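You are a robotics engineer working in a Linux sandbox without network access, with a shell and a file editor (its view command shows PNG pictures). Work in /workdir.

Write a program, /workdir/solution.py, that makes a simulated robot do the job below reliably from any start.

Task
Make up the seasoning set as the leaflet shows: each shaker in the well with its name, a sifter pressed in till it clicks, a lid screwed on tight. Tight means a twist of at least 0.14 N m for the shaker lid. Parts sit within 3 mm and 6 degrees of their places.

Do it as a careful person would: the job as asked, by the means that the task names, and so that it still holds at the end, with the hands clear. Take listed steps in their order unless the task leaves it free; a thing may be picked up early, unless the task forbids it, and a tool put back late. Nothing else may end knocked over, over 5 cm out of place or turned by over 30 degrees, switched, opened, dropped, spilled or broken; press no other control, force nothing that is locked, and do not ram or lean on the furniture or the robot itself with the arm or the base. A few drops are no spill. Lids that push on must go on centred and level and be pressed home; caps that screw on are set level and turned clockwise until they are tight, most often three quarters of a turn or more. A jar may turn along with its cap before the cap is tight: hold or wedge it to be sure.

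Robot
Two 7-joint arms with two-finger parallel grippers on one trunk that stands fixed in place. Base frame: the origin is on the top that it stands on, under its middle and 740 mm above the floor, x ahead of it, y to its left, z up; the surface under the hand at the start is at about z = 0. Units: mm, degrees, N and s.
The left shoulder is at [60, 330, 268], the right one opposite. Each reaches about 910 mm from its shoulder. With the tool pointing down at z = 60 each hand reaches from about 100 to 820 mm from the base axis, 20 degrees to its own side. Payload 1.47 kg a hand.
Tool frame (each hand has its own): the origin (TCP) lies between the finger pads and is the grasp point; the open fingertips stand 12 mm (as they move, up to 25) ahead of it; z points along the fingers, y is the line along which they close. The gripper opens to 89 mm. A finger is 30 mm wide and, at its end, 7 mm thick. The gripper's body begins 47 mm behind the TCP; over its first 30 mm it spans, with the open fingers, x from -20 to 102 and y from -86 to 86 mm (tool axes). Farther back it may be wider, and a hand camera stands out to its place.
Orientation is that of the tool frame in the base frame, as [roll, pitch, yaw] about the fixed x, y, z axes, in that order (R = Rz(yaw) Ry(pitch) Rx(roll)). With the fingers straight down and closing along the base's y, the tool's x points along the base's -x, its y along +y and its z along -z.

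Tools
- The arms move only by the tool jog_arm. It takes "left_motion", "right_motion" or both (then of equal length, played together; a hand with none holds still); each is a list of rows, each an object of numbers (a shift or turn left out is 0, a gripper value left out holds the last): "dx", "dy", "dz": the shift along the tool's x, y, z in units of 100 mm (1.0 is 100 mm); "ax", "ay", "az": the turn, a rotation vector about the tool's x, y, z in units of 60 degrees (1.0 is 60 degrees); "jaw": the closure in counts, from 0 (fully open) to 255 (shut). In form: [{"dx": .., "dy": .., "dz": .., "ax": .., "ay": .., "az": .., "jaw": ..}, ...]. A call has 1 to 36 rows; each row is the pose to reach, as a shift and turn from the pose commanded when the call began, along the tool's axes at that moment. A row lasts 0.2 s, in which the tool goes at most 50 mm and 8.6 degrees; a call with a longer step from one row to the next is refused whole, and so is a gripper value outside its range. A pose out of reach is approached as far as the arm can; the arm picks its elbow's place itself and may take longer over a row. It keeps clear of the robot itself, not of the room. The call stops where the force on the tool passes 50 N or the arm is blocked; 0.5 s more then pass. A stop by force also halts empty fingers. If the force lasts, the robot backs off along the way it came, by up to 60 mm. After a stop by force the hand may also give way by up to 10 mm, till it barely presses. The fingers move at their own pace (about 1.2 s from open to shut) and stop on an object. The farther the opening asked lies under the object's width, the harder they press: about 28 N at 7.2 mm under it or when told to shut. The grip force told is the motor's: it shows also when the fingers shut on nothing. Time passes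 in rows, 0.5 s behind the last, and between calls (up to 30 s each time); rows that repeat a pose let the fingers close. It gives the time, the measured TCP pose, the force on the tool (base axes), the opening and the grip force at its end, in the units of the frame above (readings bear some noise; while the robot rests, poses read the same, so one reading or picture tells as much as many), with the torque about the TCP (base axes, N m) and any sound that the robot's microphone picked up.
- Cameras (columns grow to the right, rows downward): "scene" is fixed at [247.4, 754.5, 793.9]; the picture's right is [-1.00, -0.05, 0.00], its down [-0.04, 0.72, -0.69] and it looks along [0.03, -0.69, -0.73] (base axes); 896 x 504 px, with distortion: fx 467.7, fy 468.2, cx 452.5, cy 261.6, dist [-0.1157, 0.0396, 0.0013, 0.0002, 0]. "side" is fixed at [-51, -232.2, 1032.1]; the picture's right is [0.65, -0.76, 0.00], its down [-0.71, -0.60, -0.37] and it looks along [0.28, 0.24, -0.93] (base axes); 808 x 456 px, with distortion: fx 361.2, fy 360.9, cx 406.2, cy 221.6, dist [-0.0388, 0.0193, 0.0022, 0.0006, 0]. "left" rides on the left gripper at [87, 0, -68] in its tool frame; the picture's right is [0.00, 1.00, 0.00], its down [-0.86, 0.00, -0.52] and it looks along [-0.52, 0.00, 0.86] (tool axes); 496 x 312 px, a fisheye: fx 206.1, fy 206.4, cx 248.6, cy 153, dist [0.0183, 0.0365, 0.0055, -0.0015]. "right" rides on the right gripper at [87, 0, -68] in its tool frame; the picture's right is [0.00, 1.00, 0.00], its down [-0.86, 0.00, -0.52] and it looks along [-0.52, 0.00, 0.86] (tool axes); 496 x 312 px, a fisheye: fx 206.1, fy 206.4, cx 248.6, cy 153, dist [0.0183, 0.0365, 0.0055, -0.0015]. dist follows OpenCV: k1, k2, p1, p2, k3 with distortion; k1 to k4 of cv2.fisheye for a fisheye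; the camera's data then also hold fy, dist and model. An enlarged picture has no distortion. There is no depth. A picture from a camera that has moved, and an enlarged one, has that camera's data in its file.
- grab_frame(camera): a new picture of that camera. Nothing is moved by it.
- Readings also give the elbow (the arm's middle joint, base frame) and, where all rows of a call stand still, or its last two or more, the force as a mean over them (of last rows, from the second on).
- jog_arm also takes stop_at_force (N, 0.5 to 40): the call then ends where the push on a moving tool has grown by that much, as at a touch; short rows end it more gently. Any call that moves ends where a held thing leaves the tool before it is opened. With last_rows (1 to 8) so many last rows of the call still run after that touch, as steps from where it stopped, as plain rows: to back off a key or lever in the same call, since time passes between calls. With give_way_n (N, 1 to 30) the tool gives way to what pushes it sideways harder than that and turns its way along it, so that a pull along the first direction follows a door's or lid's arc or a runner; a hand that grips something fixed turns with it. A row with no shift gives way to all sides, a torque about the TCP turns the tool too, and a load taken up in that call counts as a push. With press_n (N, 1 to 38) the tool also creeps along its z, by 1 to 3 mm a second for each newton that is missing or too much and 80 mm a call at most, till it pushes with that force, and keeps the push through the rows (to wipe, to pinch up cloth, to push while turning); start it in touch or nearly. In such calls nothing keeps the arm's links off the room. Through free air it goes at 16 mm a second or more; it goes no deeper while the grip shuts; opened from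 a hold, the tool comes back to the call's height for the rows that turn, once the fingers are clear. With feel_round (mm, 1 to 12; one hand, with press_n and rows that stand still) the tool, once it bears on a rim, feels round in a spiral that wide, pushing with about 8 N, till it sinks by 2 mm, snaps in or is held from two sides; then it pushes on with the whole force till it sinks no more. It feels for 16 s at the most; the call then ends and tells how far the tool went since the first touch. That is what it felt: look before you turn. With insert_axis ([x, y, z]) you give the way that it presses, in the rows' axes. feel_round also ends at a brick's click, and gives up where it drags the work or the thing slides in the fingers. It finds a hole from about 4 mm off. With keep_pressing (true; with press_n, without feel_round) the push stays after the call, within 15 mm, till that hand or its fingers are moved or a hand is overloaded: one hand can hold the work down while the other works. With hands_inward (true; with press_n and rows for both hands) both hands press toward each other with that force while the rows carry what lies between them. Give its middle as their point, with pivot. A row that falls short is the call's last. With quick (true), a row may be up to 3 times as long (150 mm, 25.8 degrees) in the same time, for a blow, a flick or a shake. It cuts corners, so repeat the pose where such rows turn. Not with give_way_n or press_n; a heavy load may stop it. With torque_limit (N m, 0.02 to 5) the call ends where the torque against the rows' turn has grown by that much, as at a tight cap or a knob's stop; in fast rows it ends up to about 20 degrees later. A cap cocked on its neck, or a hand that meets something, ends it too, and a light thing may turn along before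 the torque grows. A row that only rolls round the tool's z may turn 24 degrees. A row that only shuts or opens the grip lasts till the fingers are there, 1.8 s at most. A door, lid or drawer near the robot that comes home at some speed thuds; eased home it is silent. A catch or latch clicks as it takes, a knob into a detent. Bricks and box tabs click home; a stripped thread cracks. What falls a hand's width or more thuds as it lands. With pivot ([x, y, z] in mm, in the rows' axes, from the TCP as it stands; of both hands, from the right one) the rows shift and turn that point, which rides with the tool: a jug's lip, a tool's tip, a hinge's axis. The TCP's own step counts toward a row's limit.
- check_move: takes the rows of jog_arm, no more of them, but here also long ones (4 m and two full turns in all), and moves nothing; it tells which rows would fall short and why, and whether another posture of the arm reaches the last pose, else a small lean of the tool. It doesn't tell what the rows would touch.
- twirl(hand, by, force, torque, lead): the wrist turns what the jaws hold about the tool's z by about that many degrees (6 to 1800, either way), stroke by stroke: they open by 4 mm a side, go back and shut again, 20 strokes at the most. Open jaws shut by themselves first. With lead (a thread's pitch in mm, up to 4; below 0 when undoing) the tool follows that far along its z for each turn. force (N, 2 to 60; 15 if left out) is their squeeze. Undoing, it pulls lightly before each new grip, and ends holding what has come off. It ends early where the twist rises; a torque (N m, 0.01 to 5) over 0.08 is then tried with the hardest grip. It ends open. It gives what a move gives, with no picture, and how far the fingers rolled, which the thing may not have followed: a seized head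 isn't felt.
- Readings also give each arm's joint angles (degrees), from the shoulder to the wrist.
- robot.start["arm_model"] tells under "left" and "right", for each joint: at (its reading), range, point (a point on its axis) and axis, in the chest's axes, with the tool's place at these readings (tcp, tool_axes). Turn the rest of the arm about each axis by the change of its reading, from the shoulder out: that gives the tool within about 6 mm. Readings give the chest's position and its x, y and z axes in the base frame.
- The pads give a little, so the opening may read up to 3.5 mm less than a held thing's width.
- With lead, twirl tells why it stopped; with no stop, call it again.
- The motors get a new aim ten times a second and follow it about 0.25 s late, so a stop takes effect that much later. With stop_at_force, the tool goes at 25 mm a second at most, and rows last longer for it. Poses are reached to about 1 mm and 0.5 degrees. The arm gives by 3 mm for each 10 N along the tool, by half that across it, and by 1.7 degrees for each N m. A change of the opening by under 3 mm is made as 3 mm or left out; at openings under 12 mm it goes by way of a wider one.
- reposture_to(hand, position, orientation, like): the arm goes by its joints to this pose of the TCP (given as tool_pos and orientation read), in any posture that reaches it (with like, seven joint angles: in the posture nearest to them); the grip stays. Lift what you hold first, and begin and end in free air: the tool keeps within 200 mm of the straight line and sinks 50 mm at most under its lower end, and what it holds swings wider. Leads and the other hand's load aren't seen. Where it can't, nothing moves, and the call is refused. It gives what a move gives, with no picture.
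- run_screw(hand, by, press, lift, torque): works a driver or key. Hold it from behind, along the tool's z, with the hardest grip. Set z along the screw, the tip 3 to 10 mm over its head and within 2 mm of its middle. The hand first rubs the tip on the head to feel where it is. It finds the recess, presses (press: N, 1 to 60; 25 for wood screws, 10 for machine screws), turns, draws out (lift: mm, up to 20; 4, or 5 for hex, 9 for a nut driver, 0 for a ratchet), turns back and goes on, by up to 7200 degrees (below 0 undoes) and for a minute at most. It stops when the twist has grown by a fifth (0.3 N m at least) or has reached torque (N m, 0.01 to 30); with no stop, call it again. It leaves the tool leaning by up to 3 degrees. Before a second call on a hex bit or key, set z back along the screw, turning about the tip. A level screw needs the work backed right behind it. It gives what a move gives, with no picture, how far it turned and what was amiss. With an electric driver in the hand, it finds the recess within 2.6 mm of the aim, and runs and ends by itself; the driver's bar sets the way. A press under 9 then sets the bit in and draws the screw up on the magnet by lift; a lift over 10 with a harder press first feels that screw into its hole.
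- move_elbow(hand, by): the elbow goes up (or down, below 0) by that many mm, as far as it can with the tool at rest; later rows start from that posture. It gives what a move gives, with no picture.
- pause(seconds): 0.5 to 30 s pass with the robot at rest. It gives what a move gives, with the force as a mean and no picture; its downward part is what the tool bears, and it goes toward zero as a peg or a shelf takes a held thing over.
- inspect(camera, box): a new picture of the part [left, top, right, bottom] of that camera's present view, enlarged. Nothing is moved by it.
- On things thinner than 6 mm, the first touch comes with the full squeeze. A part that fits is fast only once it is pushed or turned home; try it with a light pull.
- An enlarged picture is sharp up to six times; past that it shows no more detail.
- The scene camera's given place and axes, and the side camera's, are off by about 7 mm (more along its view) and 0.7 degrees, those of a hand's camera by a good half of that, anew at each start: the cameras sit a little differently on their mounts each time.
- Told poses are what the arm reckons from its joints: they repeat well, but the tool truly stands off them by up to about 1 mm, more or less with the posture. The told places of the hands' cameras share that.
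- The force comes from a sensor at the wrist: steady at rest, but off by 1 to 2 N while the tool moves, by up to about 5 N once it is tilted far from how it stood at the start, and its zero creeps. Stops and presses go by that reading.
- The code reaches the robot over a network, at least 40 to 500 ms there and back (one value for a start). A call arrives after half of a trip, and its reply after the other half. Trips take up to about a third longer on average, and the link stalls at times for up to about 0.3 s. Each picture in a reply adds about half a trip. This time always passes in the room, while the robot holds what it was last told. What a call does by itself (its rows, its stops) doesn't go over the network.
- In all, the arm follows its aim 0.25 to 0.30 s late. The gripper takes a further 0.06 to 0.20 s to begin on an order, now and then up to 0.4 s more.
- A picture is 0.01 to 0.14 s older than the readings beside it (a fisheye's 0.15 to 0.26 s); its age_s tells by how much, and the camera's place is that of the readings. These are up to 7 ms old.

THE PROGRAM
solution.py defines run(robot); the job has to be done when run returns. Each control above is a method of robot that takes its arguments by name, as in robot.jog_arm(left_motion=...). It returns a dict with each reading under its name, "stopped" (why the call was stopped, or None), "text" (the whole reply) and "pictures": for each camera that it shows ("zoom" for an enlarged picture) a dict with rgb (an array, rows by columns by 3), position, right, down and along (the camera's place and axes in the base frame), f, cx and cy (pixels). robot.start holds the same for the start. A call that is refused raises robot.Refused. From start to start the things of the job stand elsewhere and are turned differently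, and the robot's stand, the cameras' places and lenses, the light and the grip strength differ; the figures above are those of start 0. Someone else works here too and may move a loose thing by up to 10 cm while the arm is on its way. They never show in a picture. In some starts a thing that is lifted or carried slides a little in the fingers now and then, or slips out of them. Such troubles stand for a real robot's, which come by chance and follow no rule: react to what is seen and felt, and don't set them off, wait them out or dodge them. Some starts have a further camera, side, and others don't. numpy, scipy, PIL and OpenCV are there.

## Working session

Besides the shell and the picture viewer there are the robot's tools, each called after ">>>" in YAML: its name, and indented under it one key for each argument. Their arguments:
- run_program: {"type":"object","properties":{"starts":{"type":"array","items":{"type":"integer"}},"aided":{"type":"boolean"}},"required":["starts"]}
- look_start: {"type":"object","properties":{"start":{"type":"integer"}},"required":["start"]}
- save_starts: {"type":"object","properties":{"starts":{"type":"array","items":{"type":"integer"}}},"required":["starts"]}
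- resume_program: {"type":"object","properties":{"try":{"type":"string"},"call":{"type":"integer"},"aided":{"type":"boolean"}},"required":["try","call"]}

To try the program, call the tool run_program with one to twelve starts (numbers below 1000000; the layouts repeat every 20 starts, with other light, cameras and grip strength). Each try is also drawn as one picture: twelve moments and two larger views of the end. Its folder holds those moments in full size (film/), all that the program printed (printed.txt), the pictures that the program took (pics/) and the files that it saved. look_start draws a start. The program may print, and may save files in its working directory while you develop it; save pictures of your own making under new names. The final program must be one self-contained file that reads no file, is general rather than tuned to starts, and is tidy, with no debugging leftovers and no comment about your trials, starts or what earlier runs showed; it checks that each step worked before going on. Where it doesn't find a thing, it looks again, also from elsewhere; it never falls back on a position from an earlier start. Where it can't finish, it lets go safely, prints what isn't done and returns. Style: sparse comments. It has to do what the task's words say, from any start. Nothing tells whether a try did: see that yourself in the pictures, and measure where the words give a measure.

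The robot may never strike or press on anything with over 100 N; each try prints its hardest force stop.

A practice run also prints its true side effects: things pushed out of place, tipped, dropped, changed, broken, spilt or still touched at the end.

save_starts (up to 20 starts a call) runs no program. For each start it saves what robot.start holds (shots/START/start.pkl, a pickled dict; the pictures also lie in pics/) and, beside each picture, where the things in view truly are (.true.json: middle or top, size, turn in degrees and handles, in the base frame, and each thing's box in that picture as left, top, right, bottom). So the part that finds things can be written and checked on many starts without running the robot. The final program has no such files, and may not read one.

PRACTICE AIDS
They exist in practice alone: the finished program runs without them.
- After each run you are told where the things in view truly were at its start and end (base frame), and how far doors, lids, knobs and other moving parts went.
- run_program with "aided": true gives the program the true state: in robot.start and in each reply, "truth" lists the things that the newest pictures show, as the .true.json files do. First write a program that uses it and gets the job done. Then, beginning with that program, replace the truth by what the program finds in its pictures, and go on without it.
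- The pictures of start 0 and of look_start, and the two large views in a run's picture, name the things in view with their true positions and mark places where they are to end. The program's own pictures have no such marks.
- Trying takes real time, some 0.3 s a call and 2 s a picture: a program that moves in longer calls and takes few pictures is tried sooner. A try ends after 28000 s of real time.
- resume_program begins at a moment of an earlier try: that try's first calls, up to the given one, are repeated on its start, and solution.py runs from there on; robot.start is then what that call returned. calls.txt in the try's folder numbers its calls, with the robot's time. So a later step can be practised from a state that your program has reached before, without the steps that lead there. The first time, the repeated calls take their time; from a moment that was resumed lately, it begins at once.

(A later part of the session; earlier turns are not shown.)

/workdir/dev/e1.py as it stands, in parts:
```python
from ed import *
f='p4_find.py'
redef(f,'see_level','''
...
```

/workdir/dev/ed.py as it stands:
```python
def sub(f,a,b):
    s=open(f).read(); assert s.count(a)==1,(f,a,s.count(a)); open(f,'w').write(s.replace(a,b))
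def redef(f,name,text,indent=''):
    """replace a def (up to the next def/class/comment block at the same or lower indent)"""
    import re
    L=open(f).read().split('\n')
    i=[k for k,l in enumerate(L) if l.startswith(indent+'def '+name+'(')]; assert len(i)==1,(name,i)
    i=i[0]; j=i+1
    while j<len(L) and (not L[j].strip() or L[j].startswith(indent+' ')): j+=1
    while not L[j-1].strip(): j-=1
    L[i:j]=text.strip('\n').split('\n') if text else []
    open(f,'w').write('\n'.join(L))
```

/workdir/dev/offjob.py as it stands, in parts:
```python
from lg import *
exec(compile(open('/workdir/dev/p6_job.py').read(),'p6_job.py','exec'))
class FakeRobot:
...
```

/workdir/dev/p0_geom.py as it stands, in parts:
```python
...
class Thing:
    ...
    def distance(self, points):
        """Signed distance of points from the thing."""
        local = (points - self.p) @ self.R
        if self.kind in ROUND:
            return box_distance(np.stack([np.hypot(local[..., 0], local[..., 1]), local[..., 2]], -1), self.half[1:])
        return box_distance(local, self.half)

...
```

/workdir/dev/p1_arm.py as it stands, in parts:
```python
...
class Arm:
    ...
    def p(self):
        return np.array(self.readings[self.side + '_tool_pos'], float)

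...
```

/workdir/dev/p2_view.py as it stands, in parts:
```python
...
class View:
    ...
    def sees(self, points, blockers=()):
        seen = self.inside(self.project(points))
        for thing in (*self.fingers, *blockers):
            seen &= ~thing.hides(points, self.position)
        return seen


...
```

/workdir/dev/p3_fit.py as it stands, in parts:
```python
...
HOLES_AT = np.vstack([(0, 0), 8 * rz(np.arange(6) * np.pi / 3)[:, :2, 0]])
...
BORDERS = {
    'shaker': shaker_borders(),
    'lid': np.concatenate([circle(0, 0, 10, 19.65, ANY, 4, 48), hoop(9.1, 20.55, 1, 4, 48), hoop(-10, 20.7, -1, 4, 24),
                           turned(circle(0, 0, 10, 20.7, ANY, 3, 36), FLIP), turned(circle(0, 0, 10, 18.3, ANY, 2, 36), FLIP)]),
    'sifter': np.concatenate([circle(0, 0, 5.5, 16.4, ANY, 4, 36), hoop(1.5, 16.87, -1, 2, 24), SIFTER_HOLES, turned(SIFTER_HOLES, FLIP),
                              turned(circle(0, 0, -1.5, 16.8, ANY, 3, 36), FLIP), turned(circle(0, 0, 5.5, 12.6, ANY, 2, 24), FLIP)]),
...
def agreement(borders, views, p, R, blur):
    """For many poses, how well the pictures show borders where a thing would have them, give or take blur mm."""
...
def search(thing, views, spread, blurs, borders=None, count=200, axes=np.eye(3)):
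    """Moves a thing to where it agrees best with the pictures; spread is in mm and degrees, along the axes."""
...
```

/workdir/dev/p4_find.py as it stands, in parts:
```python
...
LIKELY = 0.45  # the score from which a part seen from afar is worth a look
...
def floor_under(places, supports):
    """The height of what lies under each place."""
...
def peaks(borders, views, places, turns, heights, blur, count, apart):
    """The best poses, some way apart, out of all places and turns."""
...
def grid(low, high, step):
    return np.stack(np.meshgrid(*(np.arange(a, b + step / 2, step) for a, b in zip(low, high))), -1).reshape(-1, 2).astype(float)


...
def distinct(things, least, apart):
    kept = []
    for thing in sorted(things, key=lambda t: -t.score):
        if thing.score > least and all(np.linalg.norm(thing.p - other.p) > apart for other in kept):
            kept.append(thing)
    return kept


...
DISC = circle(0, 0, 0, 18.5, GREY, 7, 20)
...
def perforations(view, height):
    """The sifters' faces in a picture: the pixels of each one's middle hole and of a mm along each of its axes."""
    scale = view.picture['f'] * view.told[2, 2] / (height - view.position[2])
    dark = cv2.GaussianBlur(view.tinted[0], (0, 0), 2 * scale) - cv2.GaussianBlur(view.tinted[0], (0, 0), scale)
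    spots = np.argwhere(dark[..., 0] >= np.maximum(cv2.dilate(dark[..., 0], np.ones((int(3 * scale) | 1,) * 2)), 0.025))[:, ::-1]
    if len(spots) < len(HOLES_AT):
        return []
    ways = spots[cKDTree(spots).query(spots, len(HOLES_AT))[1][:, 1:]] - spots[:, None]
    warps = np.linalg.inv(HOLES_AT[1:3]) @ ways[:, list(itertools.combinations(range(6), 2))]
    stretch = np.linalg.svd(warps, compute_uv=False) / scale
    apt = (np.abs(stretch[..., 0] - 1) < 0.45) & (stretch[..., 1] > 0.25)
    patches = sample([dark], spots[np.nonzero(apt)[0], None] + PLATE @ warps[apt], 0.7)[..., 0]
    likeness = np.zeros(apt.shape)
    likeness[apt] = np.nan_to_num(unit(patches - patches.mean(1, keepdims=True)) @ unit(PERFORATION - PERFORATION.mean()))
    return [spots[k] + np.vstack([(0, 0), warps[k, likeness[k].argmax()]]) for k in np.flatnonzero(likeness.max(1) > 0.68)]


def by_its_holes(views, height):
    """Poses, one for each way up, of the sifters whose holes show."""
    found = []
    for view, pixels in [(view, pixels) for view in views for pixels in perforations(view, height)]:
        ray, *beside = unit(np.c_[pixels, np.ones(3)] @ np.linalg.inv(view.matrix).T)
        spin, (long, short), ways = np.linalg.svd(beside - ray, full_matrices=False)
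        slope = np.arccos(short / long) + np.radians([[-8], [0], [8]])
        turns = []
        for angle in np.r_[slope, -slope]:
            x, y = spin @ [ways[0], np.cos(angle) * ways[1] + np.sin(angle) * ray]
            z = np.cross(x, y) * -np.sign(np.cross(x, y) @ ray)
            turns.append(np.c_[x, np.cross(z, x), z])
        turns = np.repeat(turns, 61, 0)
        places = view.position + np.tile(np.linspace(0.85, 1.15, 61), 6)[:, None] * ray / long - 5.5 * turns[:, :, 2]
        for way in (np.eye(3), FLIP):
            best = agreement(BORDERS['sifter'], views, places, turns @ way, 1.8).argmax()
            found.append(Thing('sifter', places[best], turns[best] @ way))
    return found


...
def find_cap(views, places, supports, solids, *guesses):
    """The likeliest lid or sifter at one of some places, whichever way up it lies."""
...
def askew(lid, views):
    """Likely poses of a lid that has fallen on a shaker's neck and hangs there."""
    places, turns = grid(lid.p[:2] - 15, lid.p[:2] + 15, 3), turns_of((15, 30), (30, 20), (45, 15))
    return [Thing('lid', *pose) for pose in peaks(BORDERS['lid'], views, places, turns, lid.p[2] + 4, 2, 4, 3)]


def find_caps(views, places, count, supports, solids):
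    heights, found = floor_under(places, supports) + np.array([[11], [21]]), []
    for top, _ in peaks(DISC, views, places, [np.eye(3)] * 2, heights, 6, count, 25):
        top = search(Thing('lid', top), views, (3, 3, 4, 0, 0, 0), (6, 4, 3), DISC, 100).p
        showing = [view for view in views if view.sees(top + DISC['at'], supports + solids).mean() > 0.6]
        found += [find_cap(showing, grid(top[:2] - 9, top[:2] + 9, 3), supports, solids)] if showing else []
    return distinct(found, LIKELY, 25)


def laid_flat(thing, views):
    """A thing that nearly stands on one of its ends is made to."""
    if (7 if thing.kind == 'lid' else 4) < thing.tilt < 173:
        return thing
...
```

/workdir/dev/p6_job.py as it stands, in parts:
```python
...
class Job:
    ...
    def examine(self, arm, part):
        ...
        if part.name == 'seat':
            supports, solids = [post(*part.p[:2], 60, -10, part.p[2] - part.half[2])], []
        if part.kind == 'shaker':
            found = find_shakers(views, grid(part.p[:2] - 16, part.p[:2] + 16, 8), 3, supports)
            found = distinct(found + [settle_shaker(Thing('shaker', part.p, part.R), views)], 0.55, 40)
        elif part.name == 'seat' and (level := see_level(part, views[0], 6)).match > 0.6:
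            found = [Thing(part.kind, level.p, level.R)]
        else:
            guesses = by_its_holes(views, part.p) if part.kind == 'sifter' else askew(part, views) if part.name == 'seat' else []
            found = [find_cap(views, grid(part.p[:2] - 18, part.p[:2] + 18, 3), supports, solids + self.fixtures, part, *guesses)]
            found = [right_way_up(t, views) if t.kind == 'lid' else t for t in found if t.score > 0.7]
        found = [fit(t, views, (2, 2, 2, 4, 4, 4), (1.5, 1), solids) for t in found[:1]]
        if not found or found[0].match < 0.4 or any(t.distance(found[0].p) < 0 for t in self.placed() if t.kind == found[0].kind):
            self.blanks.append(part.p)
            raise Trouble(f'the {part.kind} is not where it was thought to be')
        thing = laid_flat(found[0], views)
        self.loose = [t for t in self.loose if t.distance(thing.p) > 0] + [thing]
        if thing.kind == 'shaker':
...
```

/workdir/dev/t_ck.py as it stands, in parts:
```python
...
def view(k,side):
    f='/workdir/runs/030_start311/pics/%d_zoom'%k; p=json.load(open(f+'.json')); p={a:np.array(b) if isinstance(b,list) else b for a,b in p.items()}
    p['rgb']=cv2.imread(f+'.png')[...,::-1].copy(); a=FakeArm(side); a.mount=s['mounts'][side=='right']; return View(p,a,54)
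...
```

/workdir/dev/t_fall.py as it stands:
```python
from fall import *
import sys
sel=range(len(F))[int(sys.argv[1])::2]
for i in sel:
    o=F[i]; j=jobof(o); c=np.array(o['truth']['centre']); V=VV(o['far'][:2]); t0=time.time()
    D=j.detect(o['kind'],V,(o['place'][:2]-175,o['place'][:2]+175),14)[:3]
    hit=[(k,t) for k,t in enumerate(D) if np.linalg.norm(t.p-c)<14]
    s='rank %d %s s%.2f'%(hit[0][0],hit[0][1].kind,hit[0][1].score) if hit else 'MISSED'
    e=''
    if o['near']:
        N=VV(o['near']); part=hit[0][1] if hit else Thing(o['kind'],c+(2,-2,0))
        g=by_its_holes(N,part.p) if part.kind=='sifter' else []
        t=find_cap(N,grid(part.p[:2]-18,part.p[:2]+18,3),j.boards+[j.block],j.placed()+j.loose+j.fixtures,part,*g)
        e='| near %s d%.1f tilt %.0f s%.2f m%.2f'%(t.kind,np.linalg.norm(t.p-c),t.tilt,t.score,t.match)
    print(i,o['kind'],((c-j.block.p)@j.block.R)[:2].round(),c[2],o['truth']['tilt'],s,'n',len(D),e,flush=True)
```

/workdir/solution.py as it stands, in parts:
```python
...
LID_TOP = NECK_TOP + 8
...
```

```bash
cd /workdir/dev; python3 - <<'P'
from ed import *
f='p4_find.py'
sub(f,"""    ways = spots[cKDTree(spots).query(spots, len(HOLES_AT))[1][:, 1:]] - spots[:, None]
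    warps = np.linalg.inv(HOLES_AT[1:3]) @ ways[:, list(itertools.combinations(range(6), 2))]
""","""    around = cKDTree(spots).query(spots, len(HOLES_AT))[1][:, 1:]
    warps = np.linalg.inv(HOLES_AT[1:3]) @ (spots[around] - spots[:, None])[:, list(itertools.combinations(range(6), 2))]
""")
sub(f,"""    return [spots[k] + np.vstack([(0, 0), warps[k, likeness[k].argmax()]]) for k in np.flatnonzero(likeness.max(1) > 0.68)]
""","""    middles = np.flatnonzero(likeness.max(1) > likeness[around].max((1, 2), initial=0.68))
    return [spots[k] + np.vstack([(0, 0), warps[k, likeness[k].argmax()]]) for k in middles]
""")
redef(f,'find_caps','''
def find_caps(views, places, count, supports, solids):
    heights, found = floor_under(places, supports) + np.array([[11], [21]]), []
    for top, _ in peaks(DISC, views, places, [np.eye(3)] * 2, heights, 6, count, 25):
        top = search(Thing('lid', top), views, (3, 3, 4, 0, 0, 0), (6, 4, 3), DISC, 100).p
        showing = [view for view in views if view.sees(top + DISC['at'], supports + solids).mean() > 0.6]
        found += [find_cap(showing, grid(top[:2] - 9, top[:2] + 9, 3), supports, solids)] if showing else []
    for sifter in by_its_holes(views, 20):
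        if 0 < sifter.p[2] < LID_TOP + 10 and all(np.linalg.norm(t.p - sifter.p) > 20 for t in solids):
            found.append(sifter)
    return distinct(found, LIKELY, 25)
''')
sub(f,"""            best = agreement(BORDERS['sifter'], views, places, turns @ way, 1.8).argmax()
            found.append(Thing('sifter', places[best], turns[best] @ way))
""","""            score = agreement(BORDERS['sifter'], views, places, turns @ way, 1.8)
            found.append(Thing('sifter', places[score.argmax()], turns[score.argmax()] @ way))
            found[-1].score = 1 + score.max() / len(views)
""")
sub('p6_job.py',"""            guesses = by_its_holes(views, part.p) if part.kind == 'sifter' else askew(part, views) if part.name == 'seat' else []
""","""            guesses = [t for t in by_its_holes(views, part.p[2]) if part.kind == 'sifter' and part.distance(t.p) < 15]
            guesses += askew(part, views) if (part.kind, part.name) == ('lid', 'seat') else []
""")
P
sed -i "s/g=by_its_holes(N,part.p) if part.kind=='sifter' else \[\]/g=[t for t in by_its_holes(N, part.p[2]) if part.kind == 'sifter' and part.distance(t.p) < 15]/; s/V=VV(o\['far'\]\[:2\])/V=VV(o['far'])/; s/c=np.array(o\['truth'\]\['centre'\]);/c=np.array(o['truth']['centre']) if i<51 else np.array([364,33,16.]);/" t_fall.py
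(python3 t_fall.py 0 > a.txt 2>&1 & python3 t_fall.py 1 > b.txt 2>&1; wait); sort -n a.txt b.txt | grep -v "^[0-9]* lid.*rank 0"
```

```text
0 sifter [176. -43.] 12.0 156 rank 0 sifter s1.26 n 2 | near sifter d1.4 tilt 156 s1.14 m0.68
1 sifter [100.  53.] 17.0 84 rank 0 sifter s1.09 n 2 | near sifter d1.9 tilt 84 s1.21 m0.92
2 sifter [-76. -26.] 36.0 180 rank 0 sifter s1.22 n 3 | near sifter d2.2 tilt 178 s1.28 m0.81
3 sifter [-16. -43.] 36.0 0 rank 0 sifter s1.21 n 3 | near sifter d1.9 tilt 0 s1.42 m0.94
4 lid [-82.  22.] 50.0 90 rank 1 lid s0.50 n 2 | near lid d9.7 tilt 111 s0.75 m0.47
5 lid [ -5. -91.] 10.0 180 rank 1 lid s0.93 n 3 | near lid d1.8 tilt 178 s1.15 m0.80
7 lid [ 219. -111.] 10.0 180 rank 1 lid s0.91 n 3 | near lid d2.4 tilt 179 s1.01 m0.66
8 sifter [ 84. -97.] 6.0 0 rank 0 sifter s1.24 n 3 | near sifter d1.7 tilt 0 s1.44 m0.91
9 sifter [126.  97.] 6.0 180 rank 0 sifter s1.30 n 3 | near sifter d1.4 tilt 177 s1.49 m0.89
10 sifter [-36.   2.] 88.0 0 rank 0 sifter s1.23 n 3 | near sifter d1.1 tilt 2 s1.28 m0.86
11 sifter [179.  14.] 6.0 180 rank 0 sifter s1.33 n 3 | near sifter d1.2 tilt 180 s1.47 m0.88
12 lid [112. -80.] 21.0 90 rank 2 lid s0.67 n 3 | near lid d1.7 tilt 92 s0.89 m0.63
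14 lid [-79.  57.] 21.0 90 rank 2 lid s0.64 n 3 | near lid d3.2 tilt 90 s0.81 m0.62
15 lid [70. 27.] 51.0 90 MISSED n 3 | near lid d1.4 tilt 90 s0.90 m0.65
16 sifter [111. -31.] 36.0 180 rank 0 sifter s1.18 n 3 | near sifter d2.9 tilt 177 s1.21 m0.76
17 sifter [ 58. 141.] 6.0 0 rank 0 sifter s1.23 n 3 | near sifter d2.6 tilt 0 s1.29 m0.80
19 lid [-118.  128.] 20.0 137 MISSED n 3 | near lid d2.5 tilt 130 s0.93 m0.63
20 lid [ 3. -6.] 51.0 90 MISSED n 3 | near lid d3.2 tilt 94 s0.83 m0.56
21 lid [-85. -77.] 10.0 180 rank 1 lid s0.70 n 3 | near lid d2.2 tilt 179 s1.20 m0.76
22 sifter [76. 19.] 47.0 125 rank 0 sifter s1.09 n 3 | near sifter d0.8 tilt 124 s0.95 m0.68
23 sifter [158. -38.] 16.0 87 MISSED n 3 | near lid d35.6 tilt 92 s0.51 m0.37
24 sifter [ 56. -25.] 36.0 0 rank 0 sifter s1.21 n 3 | near sifter d0.9 tilt 2 s1.28 m0.84
27 lid [ 195. -202.] 10.0 180 MISSED n 3 | near lid d2.0 tilt 178 s1.12 m0.73
29 sifter [-72. 132.] 6.0 180 rank 0 sifter s1.26 n 3 | near sifter d1.1 tilt 177 s1.47 m0.88
30 sifter [ 0. 10.] 36.0 180 rank 0 sifter s1.19 n 3 | near sifter d1.4 tilt 178 s1.12 m0.74
31 sifter [-34.  13.] 86.0 34 rank 0 sifter s1.19 n 3 | near sifter d1.6 tilt 33 s0.88 m0.82
32 sifter [-141.   55.] 16.0 89 rank 0 sifter s1.09 n 2 | near sifter d2.0 tilt 89 s1.16 m0.95
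35 lid [30. 66.] 21.0 90 MISSED n 2 | near lid d1.3 tilt 90 s1.00 m0.77
36 sifter [189. -99.] 6.0 0 rank 0 sifter s1.19 n 3 | near sifter d1.7 tilt 1 s1.43 m0.90
37 sifter [-97. -26.] 36.0 0 rank 0 sifter s1.16 n 1 | near sifter d1.0 tilt 0 s1.31 m0.88
38 sifter [127.  75.] 6.0 180 MISSED n 0 | near sifter d1.8 tilt 180 s1.47 m0.89
39 sifter [141. -24.] 36.0 180 rank 0 sifter s1.21 n 3 | near sifter d1.5 tilt 177 s1.30 m0.82
40 lid [182.  12.] 21.0 90 rank 1 lid s0.59 n 3 | near lid d0.6 tilt 90 s0.88 m0.68
41 lid [ -43. -163.] 10.0 180 rank 1 lid s0.97 n 3 | near lid d1.0 tilt 179 s1.22 m0.79
44 sifter [ -31. -154.] 6.0 0 rank 0 sifter s1.23 n 3 | near sifter d1.5 tilt 1 s1.43 m0.90
45 sifter [ 77. -33.] 36.0 0 rank 0 sifter s1.24 n 1 | near sifter d0.9 tilt 2 s1.35 m0.89
46 sifter [-114.   15.] 86.0 32 rank 0 sifter s1.18 n 2 | near sifter d0.9 tilt 32 s0.83 m0.83
47 lid [210.  -2.] 20.0 180 rank 2 lid s0.84 n 3 | near lid d2.8 tilt 176 s1.06 m0.69
48 lid [-5. 28.] 51.0 90 rank 2 lid s0.54 n 3 | near lid d14.3 tilt 121 s0.71 m0.44
49 lid [ 86. 108.] 10.0 180 rank 1 lid s1.01 n 3 | near lid d1.2 tilt 179 s1.20 m0.80
50 lid [73. -4.] 51.0 90 MISSED n 3 | near lid d23.3 tilt 91 s0.56 m0.38
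51 sifter [74. 56.] 16.0 0 MISSED n 3 
```

```bash
cd /workdir/dev && wc -l p*.py && cat build.sh
```

```text
  201 p0_geom.py
  303 p1_arm.py
   60 p2_view.py
  213 p3_fit.py
  298 p4_find.py
  191 p5_plan.py
  528 p6_job.py
   10 pm.py
 1804 total
#!/bin/bash
# build.sh [debug files...]
cd /workdir/dev
python3 - "$@" <<'P'
import sys, glob
parts=[open(f).read().strip('\n') for f in sorted(glob.glob('p[0-9]_*.py'))+sys.argv[1:]]
open('/workdir/solution.py','w').write('\n\n\n'.join(parts)+'\n')
P
python3 -m py_compile /workdir/solution.py && wc -l /workdir/solution.py
```

```bash
cd /workdir/dev && cat p6_job.py
```

```text
# ---------------------------------------------------------------- the job

KINDS = ('shaker', 'sifter', 'lid')
SEAT = {'shaker': NECK_TOP - 36, 'sifter': SIFTER_TOP - 5.5, 'lid': LID_TOP - 10}  # heights of the middle, when home
PROUD = {'shaker': 3.5, 'sifter': 4.0, 'lid': 10.0}  # how far over its seat it may stand when it is let go
REST = {'left': ((330, 560, 300), 30), 'right': ((440, -300, 300), 20)}

# The survey: the camera's place and heading, with the hand high over everything.
STATIONS = {'left': ((300, -30, -90), (460, 130, 0), (330, 130, 0), (300, 230, -90), (460, 430, 0), (300, 620, 90)),
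            'right': ((300, -380, -90), (480, -200, 0), (330, -130, 0), (280, 50, 90))}
HALVES = ((90, 0, 270, 200), (226, 0, 406, 200))
SURVEY_HEIGHT = 295.0
AREAS = {'left': ((90, 110), (540, 680)), 'right': ((0, -440), (520, 170)), 'all': ((0, -440), (580, 700))}
POLE = [post(0, 0, 56, 0, 110), post(0, 0, 30, 110, 1000)]
ROOM = [Thing('wall', (300, -590, 500), size=(2000, 200, 1000)), Thing('corner', (620, -507, 130), yawed(45), (340, 300, 260))]
FAULTS = (Trouble, ArithmeticError, LookupError, ValueError)


def toward(wanted, latitude=8):
    return lambda heading: abs(wrap(heading - wanted)) / latitude


class Job:
    def __init__(self, robot):
        readings = dict(robot.start)
        self.left, self.right = self.arms = [Arm(robot, side, readings) for side in ('left', 'right')]
        self.fixtures = POLE + ROOM + [post(*arm.chain.shoulder[:2], 66, 0, 340) for arm in self.arms]
        self.unseen = [Thing('unseen', (650, 150, 135), size=(560, 1400, 270)), Thing('unseen', (300, 150, 50), size=(700, 1400, 100))]
        self.block, self.boards, self.wells = None, [], {}
        self.stacks = {spice: [] for spice in SPICES}
        self.loose, self.doubts = [], []  # parts that lie about, and what may be such a part
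        self.lost, self.swept, self.blanks = None, False, []
        self.active = self.left
        self.failures = []  # the tool's poses at which something came to nothing
        self.snags = {spice: [] for spice in SPICES}  # the arm of each failed try at a well
        self.setbacks = 0

    # ---- what is where

    def other(self, arm):
        return self.left if arm is self.right else self.right

    def seat(self, spice, kind):
        return Thing(kind, self.block.place([WELL_X[self.wells[spice]], WELL_Y, SEAT[kind] - self.block.half[2]]), self.block.R)

    def placed(self):
        return [self.seat(spice, kind) for spice, stack in self.stacks.items() for kind in stack]

    def obstacles(self, arm, but=None):
        other = self.other(arm)
        things = self.fixtures + self.unseen + self.loose
        things += [Thing('post', other.chain.shoulder, rv([90, 0, 0]), (120, 120, 250)), post(*REST[other.side][0][:2], 110, 270, 700)]
        things += [] if self.block is None else [self.block, *self.placed()]
        return [t for t in things if t is not but]

    def unknown(self, things):
        """Leaves out the things in whose place something is known to be."""
        known = self.obstacles(self.left)
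        return [thing for thing in things if all(t.distance(thing.p) > (8 if t in self.loose else 0) for t in known)]

    def lose(self, place, *likely):
        self.lost, self.doubts = place, list(likely)

    def waiting(self, kind):
        """The spices that are ready for a part of this kind."""
        return [spice for spice, stack in self.stacks.items() if len(stack) == KINDS.index(kind)]

    def seat_under(self, part, slack):
        """The spice whose free seat lies under a part, if any."""
        return next((spice for spice in self.waiting(part.kind)
                     if np.linalg.norm((part.p - self.seat(spice, part.kind).p)[:2]) < slack), None)

    def awaits_press(self, part):
        """The spice in whose neck a part lies, if it is a sifter that only has to be pressed."""
        return part.kind == 'sifter' and part.p[2] < SEAT['sifter'] + 4 and self.seat_under(part, 4)

    # ---- moving and looking

    def park(self, arm):
        (place, heading), obstacles = REST[arm.side], self.obstacles(arm) + self.boards + [TABLE]
        while np.linalg.norm(arm.p - place) > 10:
            try:
                return arm.travel(place, facing(heading), obstacles, square=True)
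            except Cornered:
                arm.retrace(obstacles)

    def go(self, arm, p, R, onward=()):
        self.park(self.other(arm))
        self.active = arm
        arm.travel(p, R, self.obstacles(arm) + self.boards + [TABLE], onward)

    def first_reached(self, options, reach):
        """Goes to the first of some options that the arm gets to; neighbours are alike, so ever more are left out."""
        reason = 'there is no pose for it'
        for k, (_, option) in zip(range(56), options):
            try:
                if k in (0, 1, 2, 3, 5, 8, 13, 21, 34, 55):
                    reach(*option)
                    return option
            except Shifted:
                raise
            except Trouble as trouble:
                reason = trouble
        self.park(self.active)
        raise Trouble(reason)

    def look(self, arm, target, distance, margin, wish):
        options = viewpoints(arm, target, distance, self.obstacles(arm, target) + [TABLE], wish)
        self.first_reached(options, lambda p, R: self.go(arm, p, R))
        if arm.load is None and arm.width < AJAR - 12:
            arm.grip(AJAR)
        return arm.picture(target.outline(margin))

    def look_round(self, arm, target, distance, margin):
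        """Two pictures of a thing from different sides; after a setback they are taken from new ones."""
        outward = bearing(target.p - arm.chain.shoulder) + (-45, 45, 0, -90, 90)[self.setbacks % 5]
        first = self.look(arm, target, distance, margin, toward(outward, 20))
        before = heading_and_lean(arm.R)[0]
        return [first, self.look(arm, target, distance, margin, lambda h: abs(abs(wrap(h - before)) - 90) / 8)]

    def sweep(self, arm):
        views, shift = [], yawed(137 * self.setbacks)[:, 0] * 30 * bool(self.setbacks)
        for x, y, heading in STATIONS[arm.side]:
            R = facing(heading)
            try:
                self.go(arm, at_height((x, y, 0) + shift - R @ CAMERA_AT, SURVEY_HEIGHT), R)
                views += [arm.zoom(box) for box in HALVES]
            except Trouble as trouble:
                print('left out a viewpoint:', trouble)
        return views

    def study_block(self, arm):
        """Learns how the hand's camera sits, from pictures of the block."""
        views = [self.look(arm, self.block, 345, 16, toward(heading))
                 for heading in ((90, 0, -90) if arm is self.left else (0, 90, 150))]
        heading = -110 if arm is self.left else 110
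        for x in (-85, 85):
            end = Thing('end', self.block.place([x, 0, 15]), self.block.R, (130, 100, 2))
            views.append(self.look(arm, end, 235, 16, toward(heading)))
            heading = heading_and_lean(arm.R)[0]
        self.block = calibrate(arm, views, self.block)
        if self.block.match < 0.5:
            raise Trouble('the block is not seen clearly')
        return views

    def find_layout(self):
        """Finds the block and learns how the cameras sit; gives the pictures of each arm's side."""
        left = self.sweep(self.left)
        self.block = find_large('block', left, (130, -50), (450, 320))
        views = self.study_block(self.left)
        self.wells = read_wells(self.block, views)
        right = self.sweep(self.right)
        self.study_block(self.right)
        return left, right

    def survey(self):
        left, right = self.find_layout()
        leaflet = find_large('leaflet', left, (380, -100), (720, 420))
        if leaflet.match < 0.15:
            raise Trouble('the leaflet is not found')
        behind = yawed(leaflet.yaw)
        self.unseen = [Thing('stand', leaflet.place([0, 100, 0]), leaflet.R, np.add(SIZE['leaflet'], (0, 200, 0))),
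                       Thing('wall', leaflet.p + behind @ (0, 200, 0), behind, (2000, 200, 2000))]
        boards = [find_large('shaker board', left, (130, 230), (470, 620)), find_large('lid board', right, (130, -370), (470, 0))]
        self.boards = [board for board in boards if board.score > 0.6]
        found = self.detect('shaker', left, AREAS['left'], 10) + self.detect('lid', right, AREAS['right'], 14)
        for kind in KINDS:
            self.loose += [t for t in found if t.kind == kind][:len(SPICES)]

    def detect(self, kind, views, area, count):
        """Shakers, or caps of both kinds, that are not yet known of; the likeliest first."""
        supports, solids = self.boards + [self.block], self.fixtures + self.placed() + self.loose
        places = grid(*area, 8 if kind == 'shaker' else 6)
        spots = np.c_[places, floor_under(places, supports) + 10]
        places = places[np.min([t.distance(spots) for t in self.obstacles(self.left)], 0) > 6]
        found = find_shakers(views, places, count, supports) if kind == 'shaker' else find_caps(views, places, count, supports, solids)
        for thing in found:
            thing.score -= 0.2 * sum(np.linalg.norm(thing.p - blank) < 25 for blank in self.blanks)
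        return self.unknown(sorted(found, key=lambda thing: -thing.score))

    def best_placed(self, target, distance):
        """The arm that can look at a thing most freely."""
        def cost(arm):
            options = viewpoints(arm, target, distance, self.obstacles(arm, target) + [TABLE], lambda heading: 0)
            return next(itertools.islice(options, 15, None), (np.inf,))[0] + (arm is not self.active)

        return min(self.arms, key=cost)

    def seek(self, kind):
        """Looks for a part round the place where it was lost, or else everywhere."""
        around, self.lost = self.lost, None
        self.swept = around is None
        if around is not None:
            area = Thing('area', at_height(around, 20), size=(260, 260, 2))
            views = self.look_round(self.best_placed(area, 340), area, 340, 20)
            self.doubts = self.detect(kind, views, (area.p[:2] - 175, area.p[:2] + 175), 14)[:3]
        else:
            views = self.sweep(self.left) + self.sweep(self.right)
            self.doubts = self.detect(kind, views, AREAS['all'], 30)[:4] + [self.on_seat(spice, kind) for spice in self.waiting(kind)]

    def examine(self, arm, part):
        """Finds a part's pose exactly, and reads a shaker's name."""
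        self.doubts = [t for t in self.doubts if t is not part]
        views = self.look_round(arm or self.best_placed(part, 215), part, 215, 20)
        if part in self.loose:
            self.loose.remove(part)
            self.lose(part.p)
        supports, solids = self.boards + [self.block], self.placed() + self.loose
        if part.name == 'seat':
            supports, solids = [post(*part.p[:2], 60, -10, part.p[2] - part.half[2])], []
        if part.kind == 'shaker':
            found = find_shakers(views, grid(part.p[:2] - 16, part.p[:2] + 16, 8), 3, supports)
            found = distinct(found + [settle_shaker(Thing('shaker', part.p, part.R), views)], 0.55, 40)
        elif part.name == 'seat' and (level := see_level(part, views[0], 6)).match > 0.6:
            found = [Thing(part.kind, level.p, level.R)]
        else:
            guesses = [t for t in by_its_holes(views, part.p[2]) if part.kind == 'sifter' and part.distance(t.p) < 15]
            guesses += askew(part, views) if (part.kind, part.name) == ('lid', 'seat') else []
            found = [find_cap(views, grid(part.p[:2] - 18, part.p[:2] + 18, 3), supports, solids + self.fixtures, part, *guesses)]
            found = [right_way_up(t, views) if t.kind == 'lid' else t for t in found if t.score > 0.7]
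        found = [fit(t, views, (2, 2, 2, 4, 4, 4), (1.5, 1), solids) for t in found[:1]]
        if not found or found[0].match < 0.4 or any(t.distance(found[0].p) < 0 for t in self.placed() if t.kind == found[0].kind):
            self.blanks.append(part.p)
            raise Trouble(f'the {part.kind} is not where it was thought to be')
        thing = laid_flat(found[0], views)
        self.loose = [t for t in self.loose if t.distance(thing.p) > 0] + [thing]
        if thing.kind == 'shaker':
            spice = read_label(thing, views)
            if spice not in self.waiting('shaker'):
                self.failures.append((part.p, np.eye(3)))
                raise Trouble('a shaker\'s label is not readable')
            thing.name = spice
        return thing

    # ---- taking and putting down

    def destination(self, thing):
        if thing.name in SPICES:
            return thing.name
        return min(self.waiting(thing.kind), key=lambda spice: len(self.snags[spice]) // TRIES)

    def disfavour(self, p, R):
        return sum((4 + 8 * (np.linalg.norm(rotvec(R.T @ tried)) < 25)) * (np.linalg.norm(p - place) < 30)
                   for place, tried in self.failures)

    def onward(self, thing):
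        """How much worse than the other each arm would do at putting a part in its place."""
        def cost(arm):
            options = approaches(arm, load, width, self.seat(spice, thing.kind), self.obstacles(arm, thing), self.disfavour)
            return next(options, (999,))[0] + 3 * self.snags[spice].count(arm)

        spice, (_, load, width) = self.destination(thing), loads(thing.kind)[0]
        costs = {arm: cost(arm) for arm in self.arms}
        return {arm: costs[arm] - min(costs.values()) for arm in self.arms}

    def grasps(self, thing, onward, limit=np.inf):
        shakers = [t for t in self.placed() if t.kind == 'shaker' and not self.awaits_press(thing)]
        shunned = [t.moved(t.p - NECK_HEIGHT * UP) for t in shakers] + [post(*t.p[:2], NECK_WIDTH / 2, 0, NECK_TOP) for t in shakers]
        return grasps(thing, {arm: self.obstacles(arm, thing) for arm in self.arms}, self.boards + shunned + [TABLE], onward,
                      lambda arm, p, R: 1.5 * (arm is not self.active) + self.disfavour(p, R), limit)

    def fetch(self, kind, part, arm=None):
        """Has a close look at a part and takes it."""
        def reach(arm, load, width, opening, _):
            p, R = holding(part, load)
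            self.go(arm, p - APPROACH * R[:, 2], R, [(p, R), (p + LIFT * UP, R)])
            arm.grip(opening)

        part = self.examine(arm, part)
        if part.kind != kind:
            raise Trouble(f'what might have been a {kind} is a {part.kind}')
        grasp = self.first_reached(self.grasps(part, self.onward(part)), reach)
        arm = grasp.arm
        view = arm.picture(part.outline(10))
        seen = search(part, [view], (1.5, 1.5, 0, 0, 0, 0), (3, 2, 1.5), count=100)
        self.loose.remove(part)
        seen = fit(seen, [view], (2, 2, 0.3, 0, 0, 0), (1.5, 1), self.loose)
        self.lose(part.p, part)
        if seen.match < (0.4 if kind in ROUND else 0.3):
            self.failures.append(holding(part, grasp.load))
            raise Trouble(f'the {part.name} has been moved')
        if spice := self.awaits_press(part) or self.awaits_press(seen):
            arm.heard = ''
            return self.press_sifter(arm, spice, self.seat(spice, kind).moved(at_height(seen.p, SEAT[kind])), True)
        self.take(seen, grasp)
        if kind == 'lid' and slant(grasp.load.R) < 1 and (spice := self.seat_under(seen, 4)) and seen.p[2] < SEAT[kind] + PROUD[kind]:
            arm.release()
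            return self.screw_lid(arm, spice)
        self.lose(None)
        arm.glide(arm.p + LIFT * UP)

    def take(self, part, grasp):
        arm, (p, R) = grasp.arm, holding(part, grasp.load)
        touched = arm.feel(p - 6 * R[:, 2], 6, 5) or arm.settle(p - 5 * R[:, 2], R, 0.8) or arm.feel(p, 4)
        if np.linalg.norm(arm.p - p) < 4.5:
            if touched:
                arm.glide(arm.p - 2.5 * R[:, 2])
            arm.grip(0)
            if -4 < arm.width - grasp.width < (2.5 if grasp.final else 9):
                arm.load = part.moved((part.p - arm.p) @ arm.R * (1, 0, 1), grasp.load.R)
                arm.gripped, arm.faults = arm.width, 0 if grasp.final else TRIES
                return
            arm.grip(grasp.opening)
        self.failures.append((p, R))
        arm.glide(p - APPROACH * R[:, 2])
        raise Trouble(f'the fingers did not get round the {part.name}')

    def put_down(self, arm):
        """Sets the held part on a free place, from where it can be taken in a better way."""
        def promising(rest):
            return next(self.grasps(toppled(rest), onward, REGRASP[rest.tilt]), (np.inf,))[0] < REGRASP[rest.tilt]

        def reach(thing, *_):
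            p, R = holding(thing, arm.load)
            self.go(arm, p + LIFT * UP, R, [(p, R), (p - APPROACH * R[:, 2], R)])

        arm.faults += 1
        onward = self.onward(arm.load)
        taker = arm if onward[arm] < REGRASP[0] / 2 else self.other(arm)
        choice, anywhere = itertools.tee(resting_places(arm, taker, self.boards, self.obstacles(arm)))
        choice = (place for place in itertools.islice(choice, 80) if promising(place[1]))
        rest = self.first_reached(itertools.chain(choice, anywhere), reach)
        p, R = holding(rest.released, arm.load)
        if not arm.feel(p + 8 * UP, 4, 5):
            arm.feel(p - 12 * UP * (rest.fall == 0), 2.5, 1.5)
        rest.released.p[:2] = arm.held.p[:2]
        arm.release()
        self.loose.append(toppled(rest))
        arm.glide(arm.p - APPROACH * R[:, 2])

    def let_go(self, arm):
        """Lowers the held part till it touches something, and leaves it there."""
        arm.feel(at_height(arm.p, 20), 3, 5)
        self.loose.append(arm.held)
        self.failures.append((arm.p, arm.R))
        arm.release()
        arm.glide(arm.p - APPROACH * arm.R[:, 2])

    # ---- fitting the parts

    def gauge_load(self, arm):
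        """Sees how the held part sits in the fingers."""
        held = see_held(arm.held, arm.picture(arm.held.outline(8)), arm.R)
        if held.match > 0.4:
            arm.load = held.moved((held.p - arm.p) @ arm.R, arm.R.T @ held.R)
        if held.match < 0.4 or slant(arm.load.R) > (12 if held.kind == 'shaker' else 7):
            arm.faults = TRIES
            raise Trouble(f'the {held.name} does not sit well in the fingers')

    def gauge_seat(self, arm, spice, kind):
        """Sees where a part has to go."""
        seat = self.seat(spice, kind)
        if kind == 'shaker':
            view = arm.picture(seat.place(lattice((-100, -62, -16), (100, 38, -16), 50)))
            seen = search(self.block, [view], (2, 2, 0, 0, 0, 1), (5, 4, 3, 2), count=100)
            seen = fit(seen, [view], (3, 3, 1.5, 0.3, 0.3, 2), (2, 1.2, 0.8), [arm.held] + self.placed())
            seat = Thing(kind, seen.place([WELL_X[self.wells[spice]], WELL_Y, 15]) + UP * (SEAT[kind] - 30), yawed(seen.yaw))
        else:
            mark = Thing('neck', at_height(seat.p, NECK_TOP)) if kind == 'sifter' else self.seat(spice, 'sifter')
            seen = see_level(mark, arm.picture(mark.outline(12)), 8)
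            seat.p += seen.p - mark.p
        if seen.match < 0.4:
            self.find_block(arm)
            raise Trouble(f'the place for the {spice} {kind} was not where it had been')
        seat.p[2] = SEAT[kind]
        if kind == 'shaker':
            self.block = self.block.moved(at_height(seen.p, self.block.p[2]), yawed(seen.yaw))
        return seat

    def find_block(self, arm):
        area = Thing('area', self.block.p + 90 * UP, self.block.R, (400, 250, 2))
        views = self.look_round(arm, area, 330, 0)
        block = find_large('block', views, self.block.p[:2] - 120, self.block.p[:2] + 120)
        if block.match > 0.3:
            self.block = block

    def insert(self, arm):
        """Lowers the held part into its well, or into or over its shaker's neck, and lets go of it."""
        kind, spice = arm.load.kind, self.destination(arm.load)
        arm.faults += 1
        self.snags[spice].append(arm)
        options = approaches(arm, arm.load, arm.width, self.seat(spice, kind), self.obstacles(arm), self.disfavour)
        self.first_reached(options, lambda beside, *onward: self.go(arm, *beside, onward))
        self.gauge_load(arm)
        seat, held = self.gauge_seat(arm, spice, kind), arm.held
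        level = rv(-lean_of(held.R[:, 2])) @ held.R
        seat.R = level if kind in ROUND else yawed(held.yaw + wrap(seat.yaw - held.yaw, 90))
        p, R = holding(seat, arm.load)
        p += 1.2 * yawed(137 * self.setbacks)[:, 0] * (arm.faults > 2)
        entry = p + ENTRY[kind] * UP
        arm.glide(at_height(entry, arm.p[2]), R)
        arm.feel(entry + 3 * UP, 4, 4)
        arm.settle(entry + 3 * UP, R)
        arm.heard = ''
        arm.feel(p - 3 * UP, 3.5, 1.5)
        if arm.p[2] - p[2] > (2.5 if kind == 'sifter' else PROUD[kind]):
            arm.jog([{}] * 6, press_n=6)
            if kind == 'shaker' and PROUD[kind] < arm.p[2] - p[2] < ENTRY[kind] - 5:
                arm.feel(at_height(arm.p, p[2] - 3), 3.5, 1.5)
        if arm.p[2] - p[2] > PROUD[kind]:
            self.failures.append((p, R))
            arm.glide(entry + 20 * UP)
            raise Trouble(f'the {held.name} did not go in')
        self.lose(seat.p, self.on_seat(spice, kind))
        arm.release()
        if kind == 'shaker':
            self.done(spice, kind)
            arm.glide(arm.p + APPROACH * UP)
        elif kind == 'sifter':
            self.press_sifter(arm, spice, seat, False)
        else:
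            self.screw_lid(arm, spice)

    def on_seat(self, spice, kind):
        """A part as it would lie loosely in its place."""
        seat = self.seat(spice, kind)
        return Thing(kind, seat.p + UP * PROUD[kind] / 2, seat.R, name='seat')

    def done(self, spice, kind):
        self.stacks[spice].append(kind)
        self.snags[spice].clear()
        self.lose(None)

    def press_sifter(self, arm, spice, seat, seen):
        """Presses till the click. One that is seen in its neck and takes the hardest push in silence was home before."""
        top = seat.p + UP * (seat.half[2] + tip_reach(0))
        R = facing(heading_and_lean(arm.R)[0])
        arm.glide(top + 14 * UP, R)
        arm.grip(0)
        arm.settle(top + 8 * UP, R)
        arm.feel(top - 2 * UP, 4, 1.5)
        for force in (18, 26, 34):
            if not re.search('snap|click', arm.heard):
                arm.jog([{}] * 5, press_n=force)
        home = seen or re.search('snap|click', arm.heard)
        if home:
            self.done(spice, 'sifter')
        arm.glide(top + 30 * UP, R)
        arm.grip(AJAR)
        if not home:
            raise Trouble(f'the {spice} sifter did not click')

    def screw_lid(self, arm, spice):
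        """Turns the lid tight. One that binds early or never does is taken off again."""
        rolled = 0.0
        for _ in range(2):
            text = arm.call('twirl', hand=arm.side, by=720, force=20, torque=LID_TORQUE, lead=THREAD_PITCH)['text']
            rolled += sum(map(float, re.findall(r'fingers rolled: (-?[\d.]+)', text)))
            tight = 'rose to the torque' in text
            if tight:
                break
        if tight and rolled > 270:
            self.done(spice, 'lid')
        else:
            self.unscrew(arm)
        arm.glide(arm.p + LIFT * UP)
        if spice in self.waiting('lid'):
            raise Trouble(f'the {spice} lid did not come tight')

    def unscrew(self, arm):
        """Turns a lid off its thread and keeps it in the fingers."""
        text = arm.call('twirl', hand=arm.side, by=-900, force=30, torque=3 * LID_TORQUE, lead=-THREAD_PITCH)['text']
        if 'still held' not in text:
            arm.grip(AJAR)
            arm.glide(arm.p + LIFT * UP)
            raise Trouble('a lid did not come off')
        _, load, _ = loads('lid')[0]
        arm.load, arm.gripped = load.moved(load.p), arm.width
        self.lose(None)

    # ---- the whole

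    def advance(self, kind):
        """Does the next piece of work on the parts of one kind."""
        arm = next((arm for arm in self.arms if arm.load is not None), None)
        parts = [t for t in self.loose if t.kind == kind]
        missing = len(parts) < len(self.waiting(kind))
        doubts = [t for t in self.doubts if (t.kind in ROUND) == (kind in ROUND)]
        if arm:
            (self.insert if arm.faults < TRIES else self.put_down if arm.faults < 2 * TRIES else self.let_go)(arm)
        elif missing and doubts:
            self.fetch(kind, max(doubts, key=lambda t: t.score + 0.3 * (t.kind == kind)))
        elif missing and (self.lost is not None or not self.swept or not parts):
            self.seek(kind)
        else:
            plans = [(*next(self.grasps(t, self.onward(t)), (np.inf, None)), t) for t in parts]
            _, grasp, part = min(plans, key=lambda plan: plan[0])
            self.fetch(kind, part, grasp.arm if grasp and grasp.final else None)

    def attempt(self, step, *arguments):
        """Runs a step, takes note of what went wrong in it, and tells whether it worked."""
        try:
            step(*arguments)
            return True
        except FAULTS as trouble:
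            print(trouble)
            self.setbacks += 1
            if isinstance(trouble, Slipped):
                part = trouble.part
                spice = self.seat_under(part, 20)
                self.lose(part.p, *[self.on_seat(spice, part.kind)] if spice else ())
            return False

    def make_up(self):
        if not any(self.attempt(self.survey) for _ in range(3)):
            return
        for kind in KINDS:
            tries = 0
            while self.waiting(kind) and tries < 40:
                before = len(self.waiting(kind))
                self.attempt(self.advance, kind)
                tries = tries + 1 if len(self.waiting(kind)) == before else 0

    def finish(self):
        for arm in self.arms:
            for step in (self.put_down, self.let_go):
                if arm.load is not None:
                    self.attempt(step, arm)
            self.attempt(self.park, arm)
        for spice, stack in self.stacks.items():
            for kind in KINDS[len(stack):]:
                print(f'not done: the {spice} {kind}')


def run(robot):
    job = Job(robot)
    job.make_up()
    job.finish()
```

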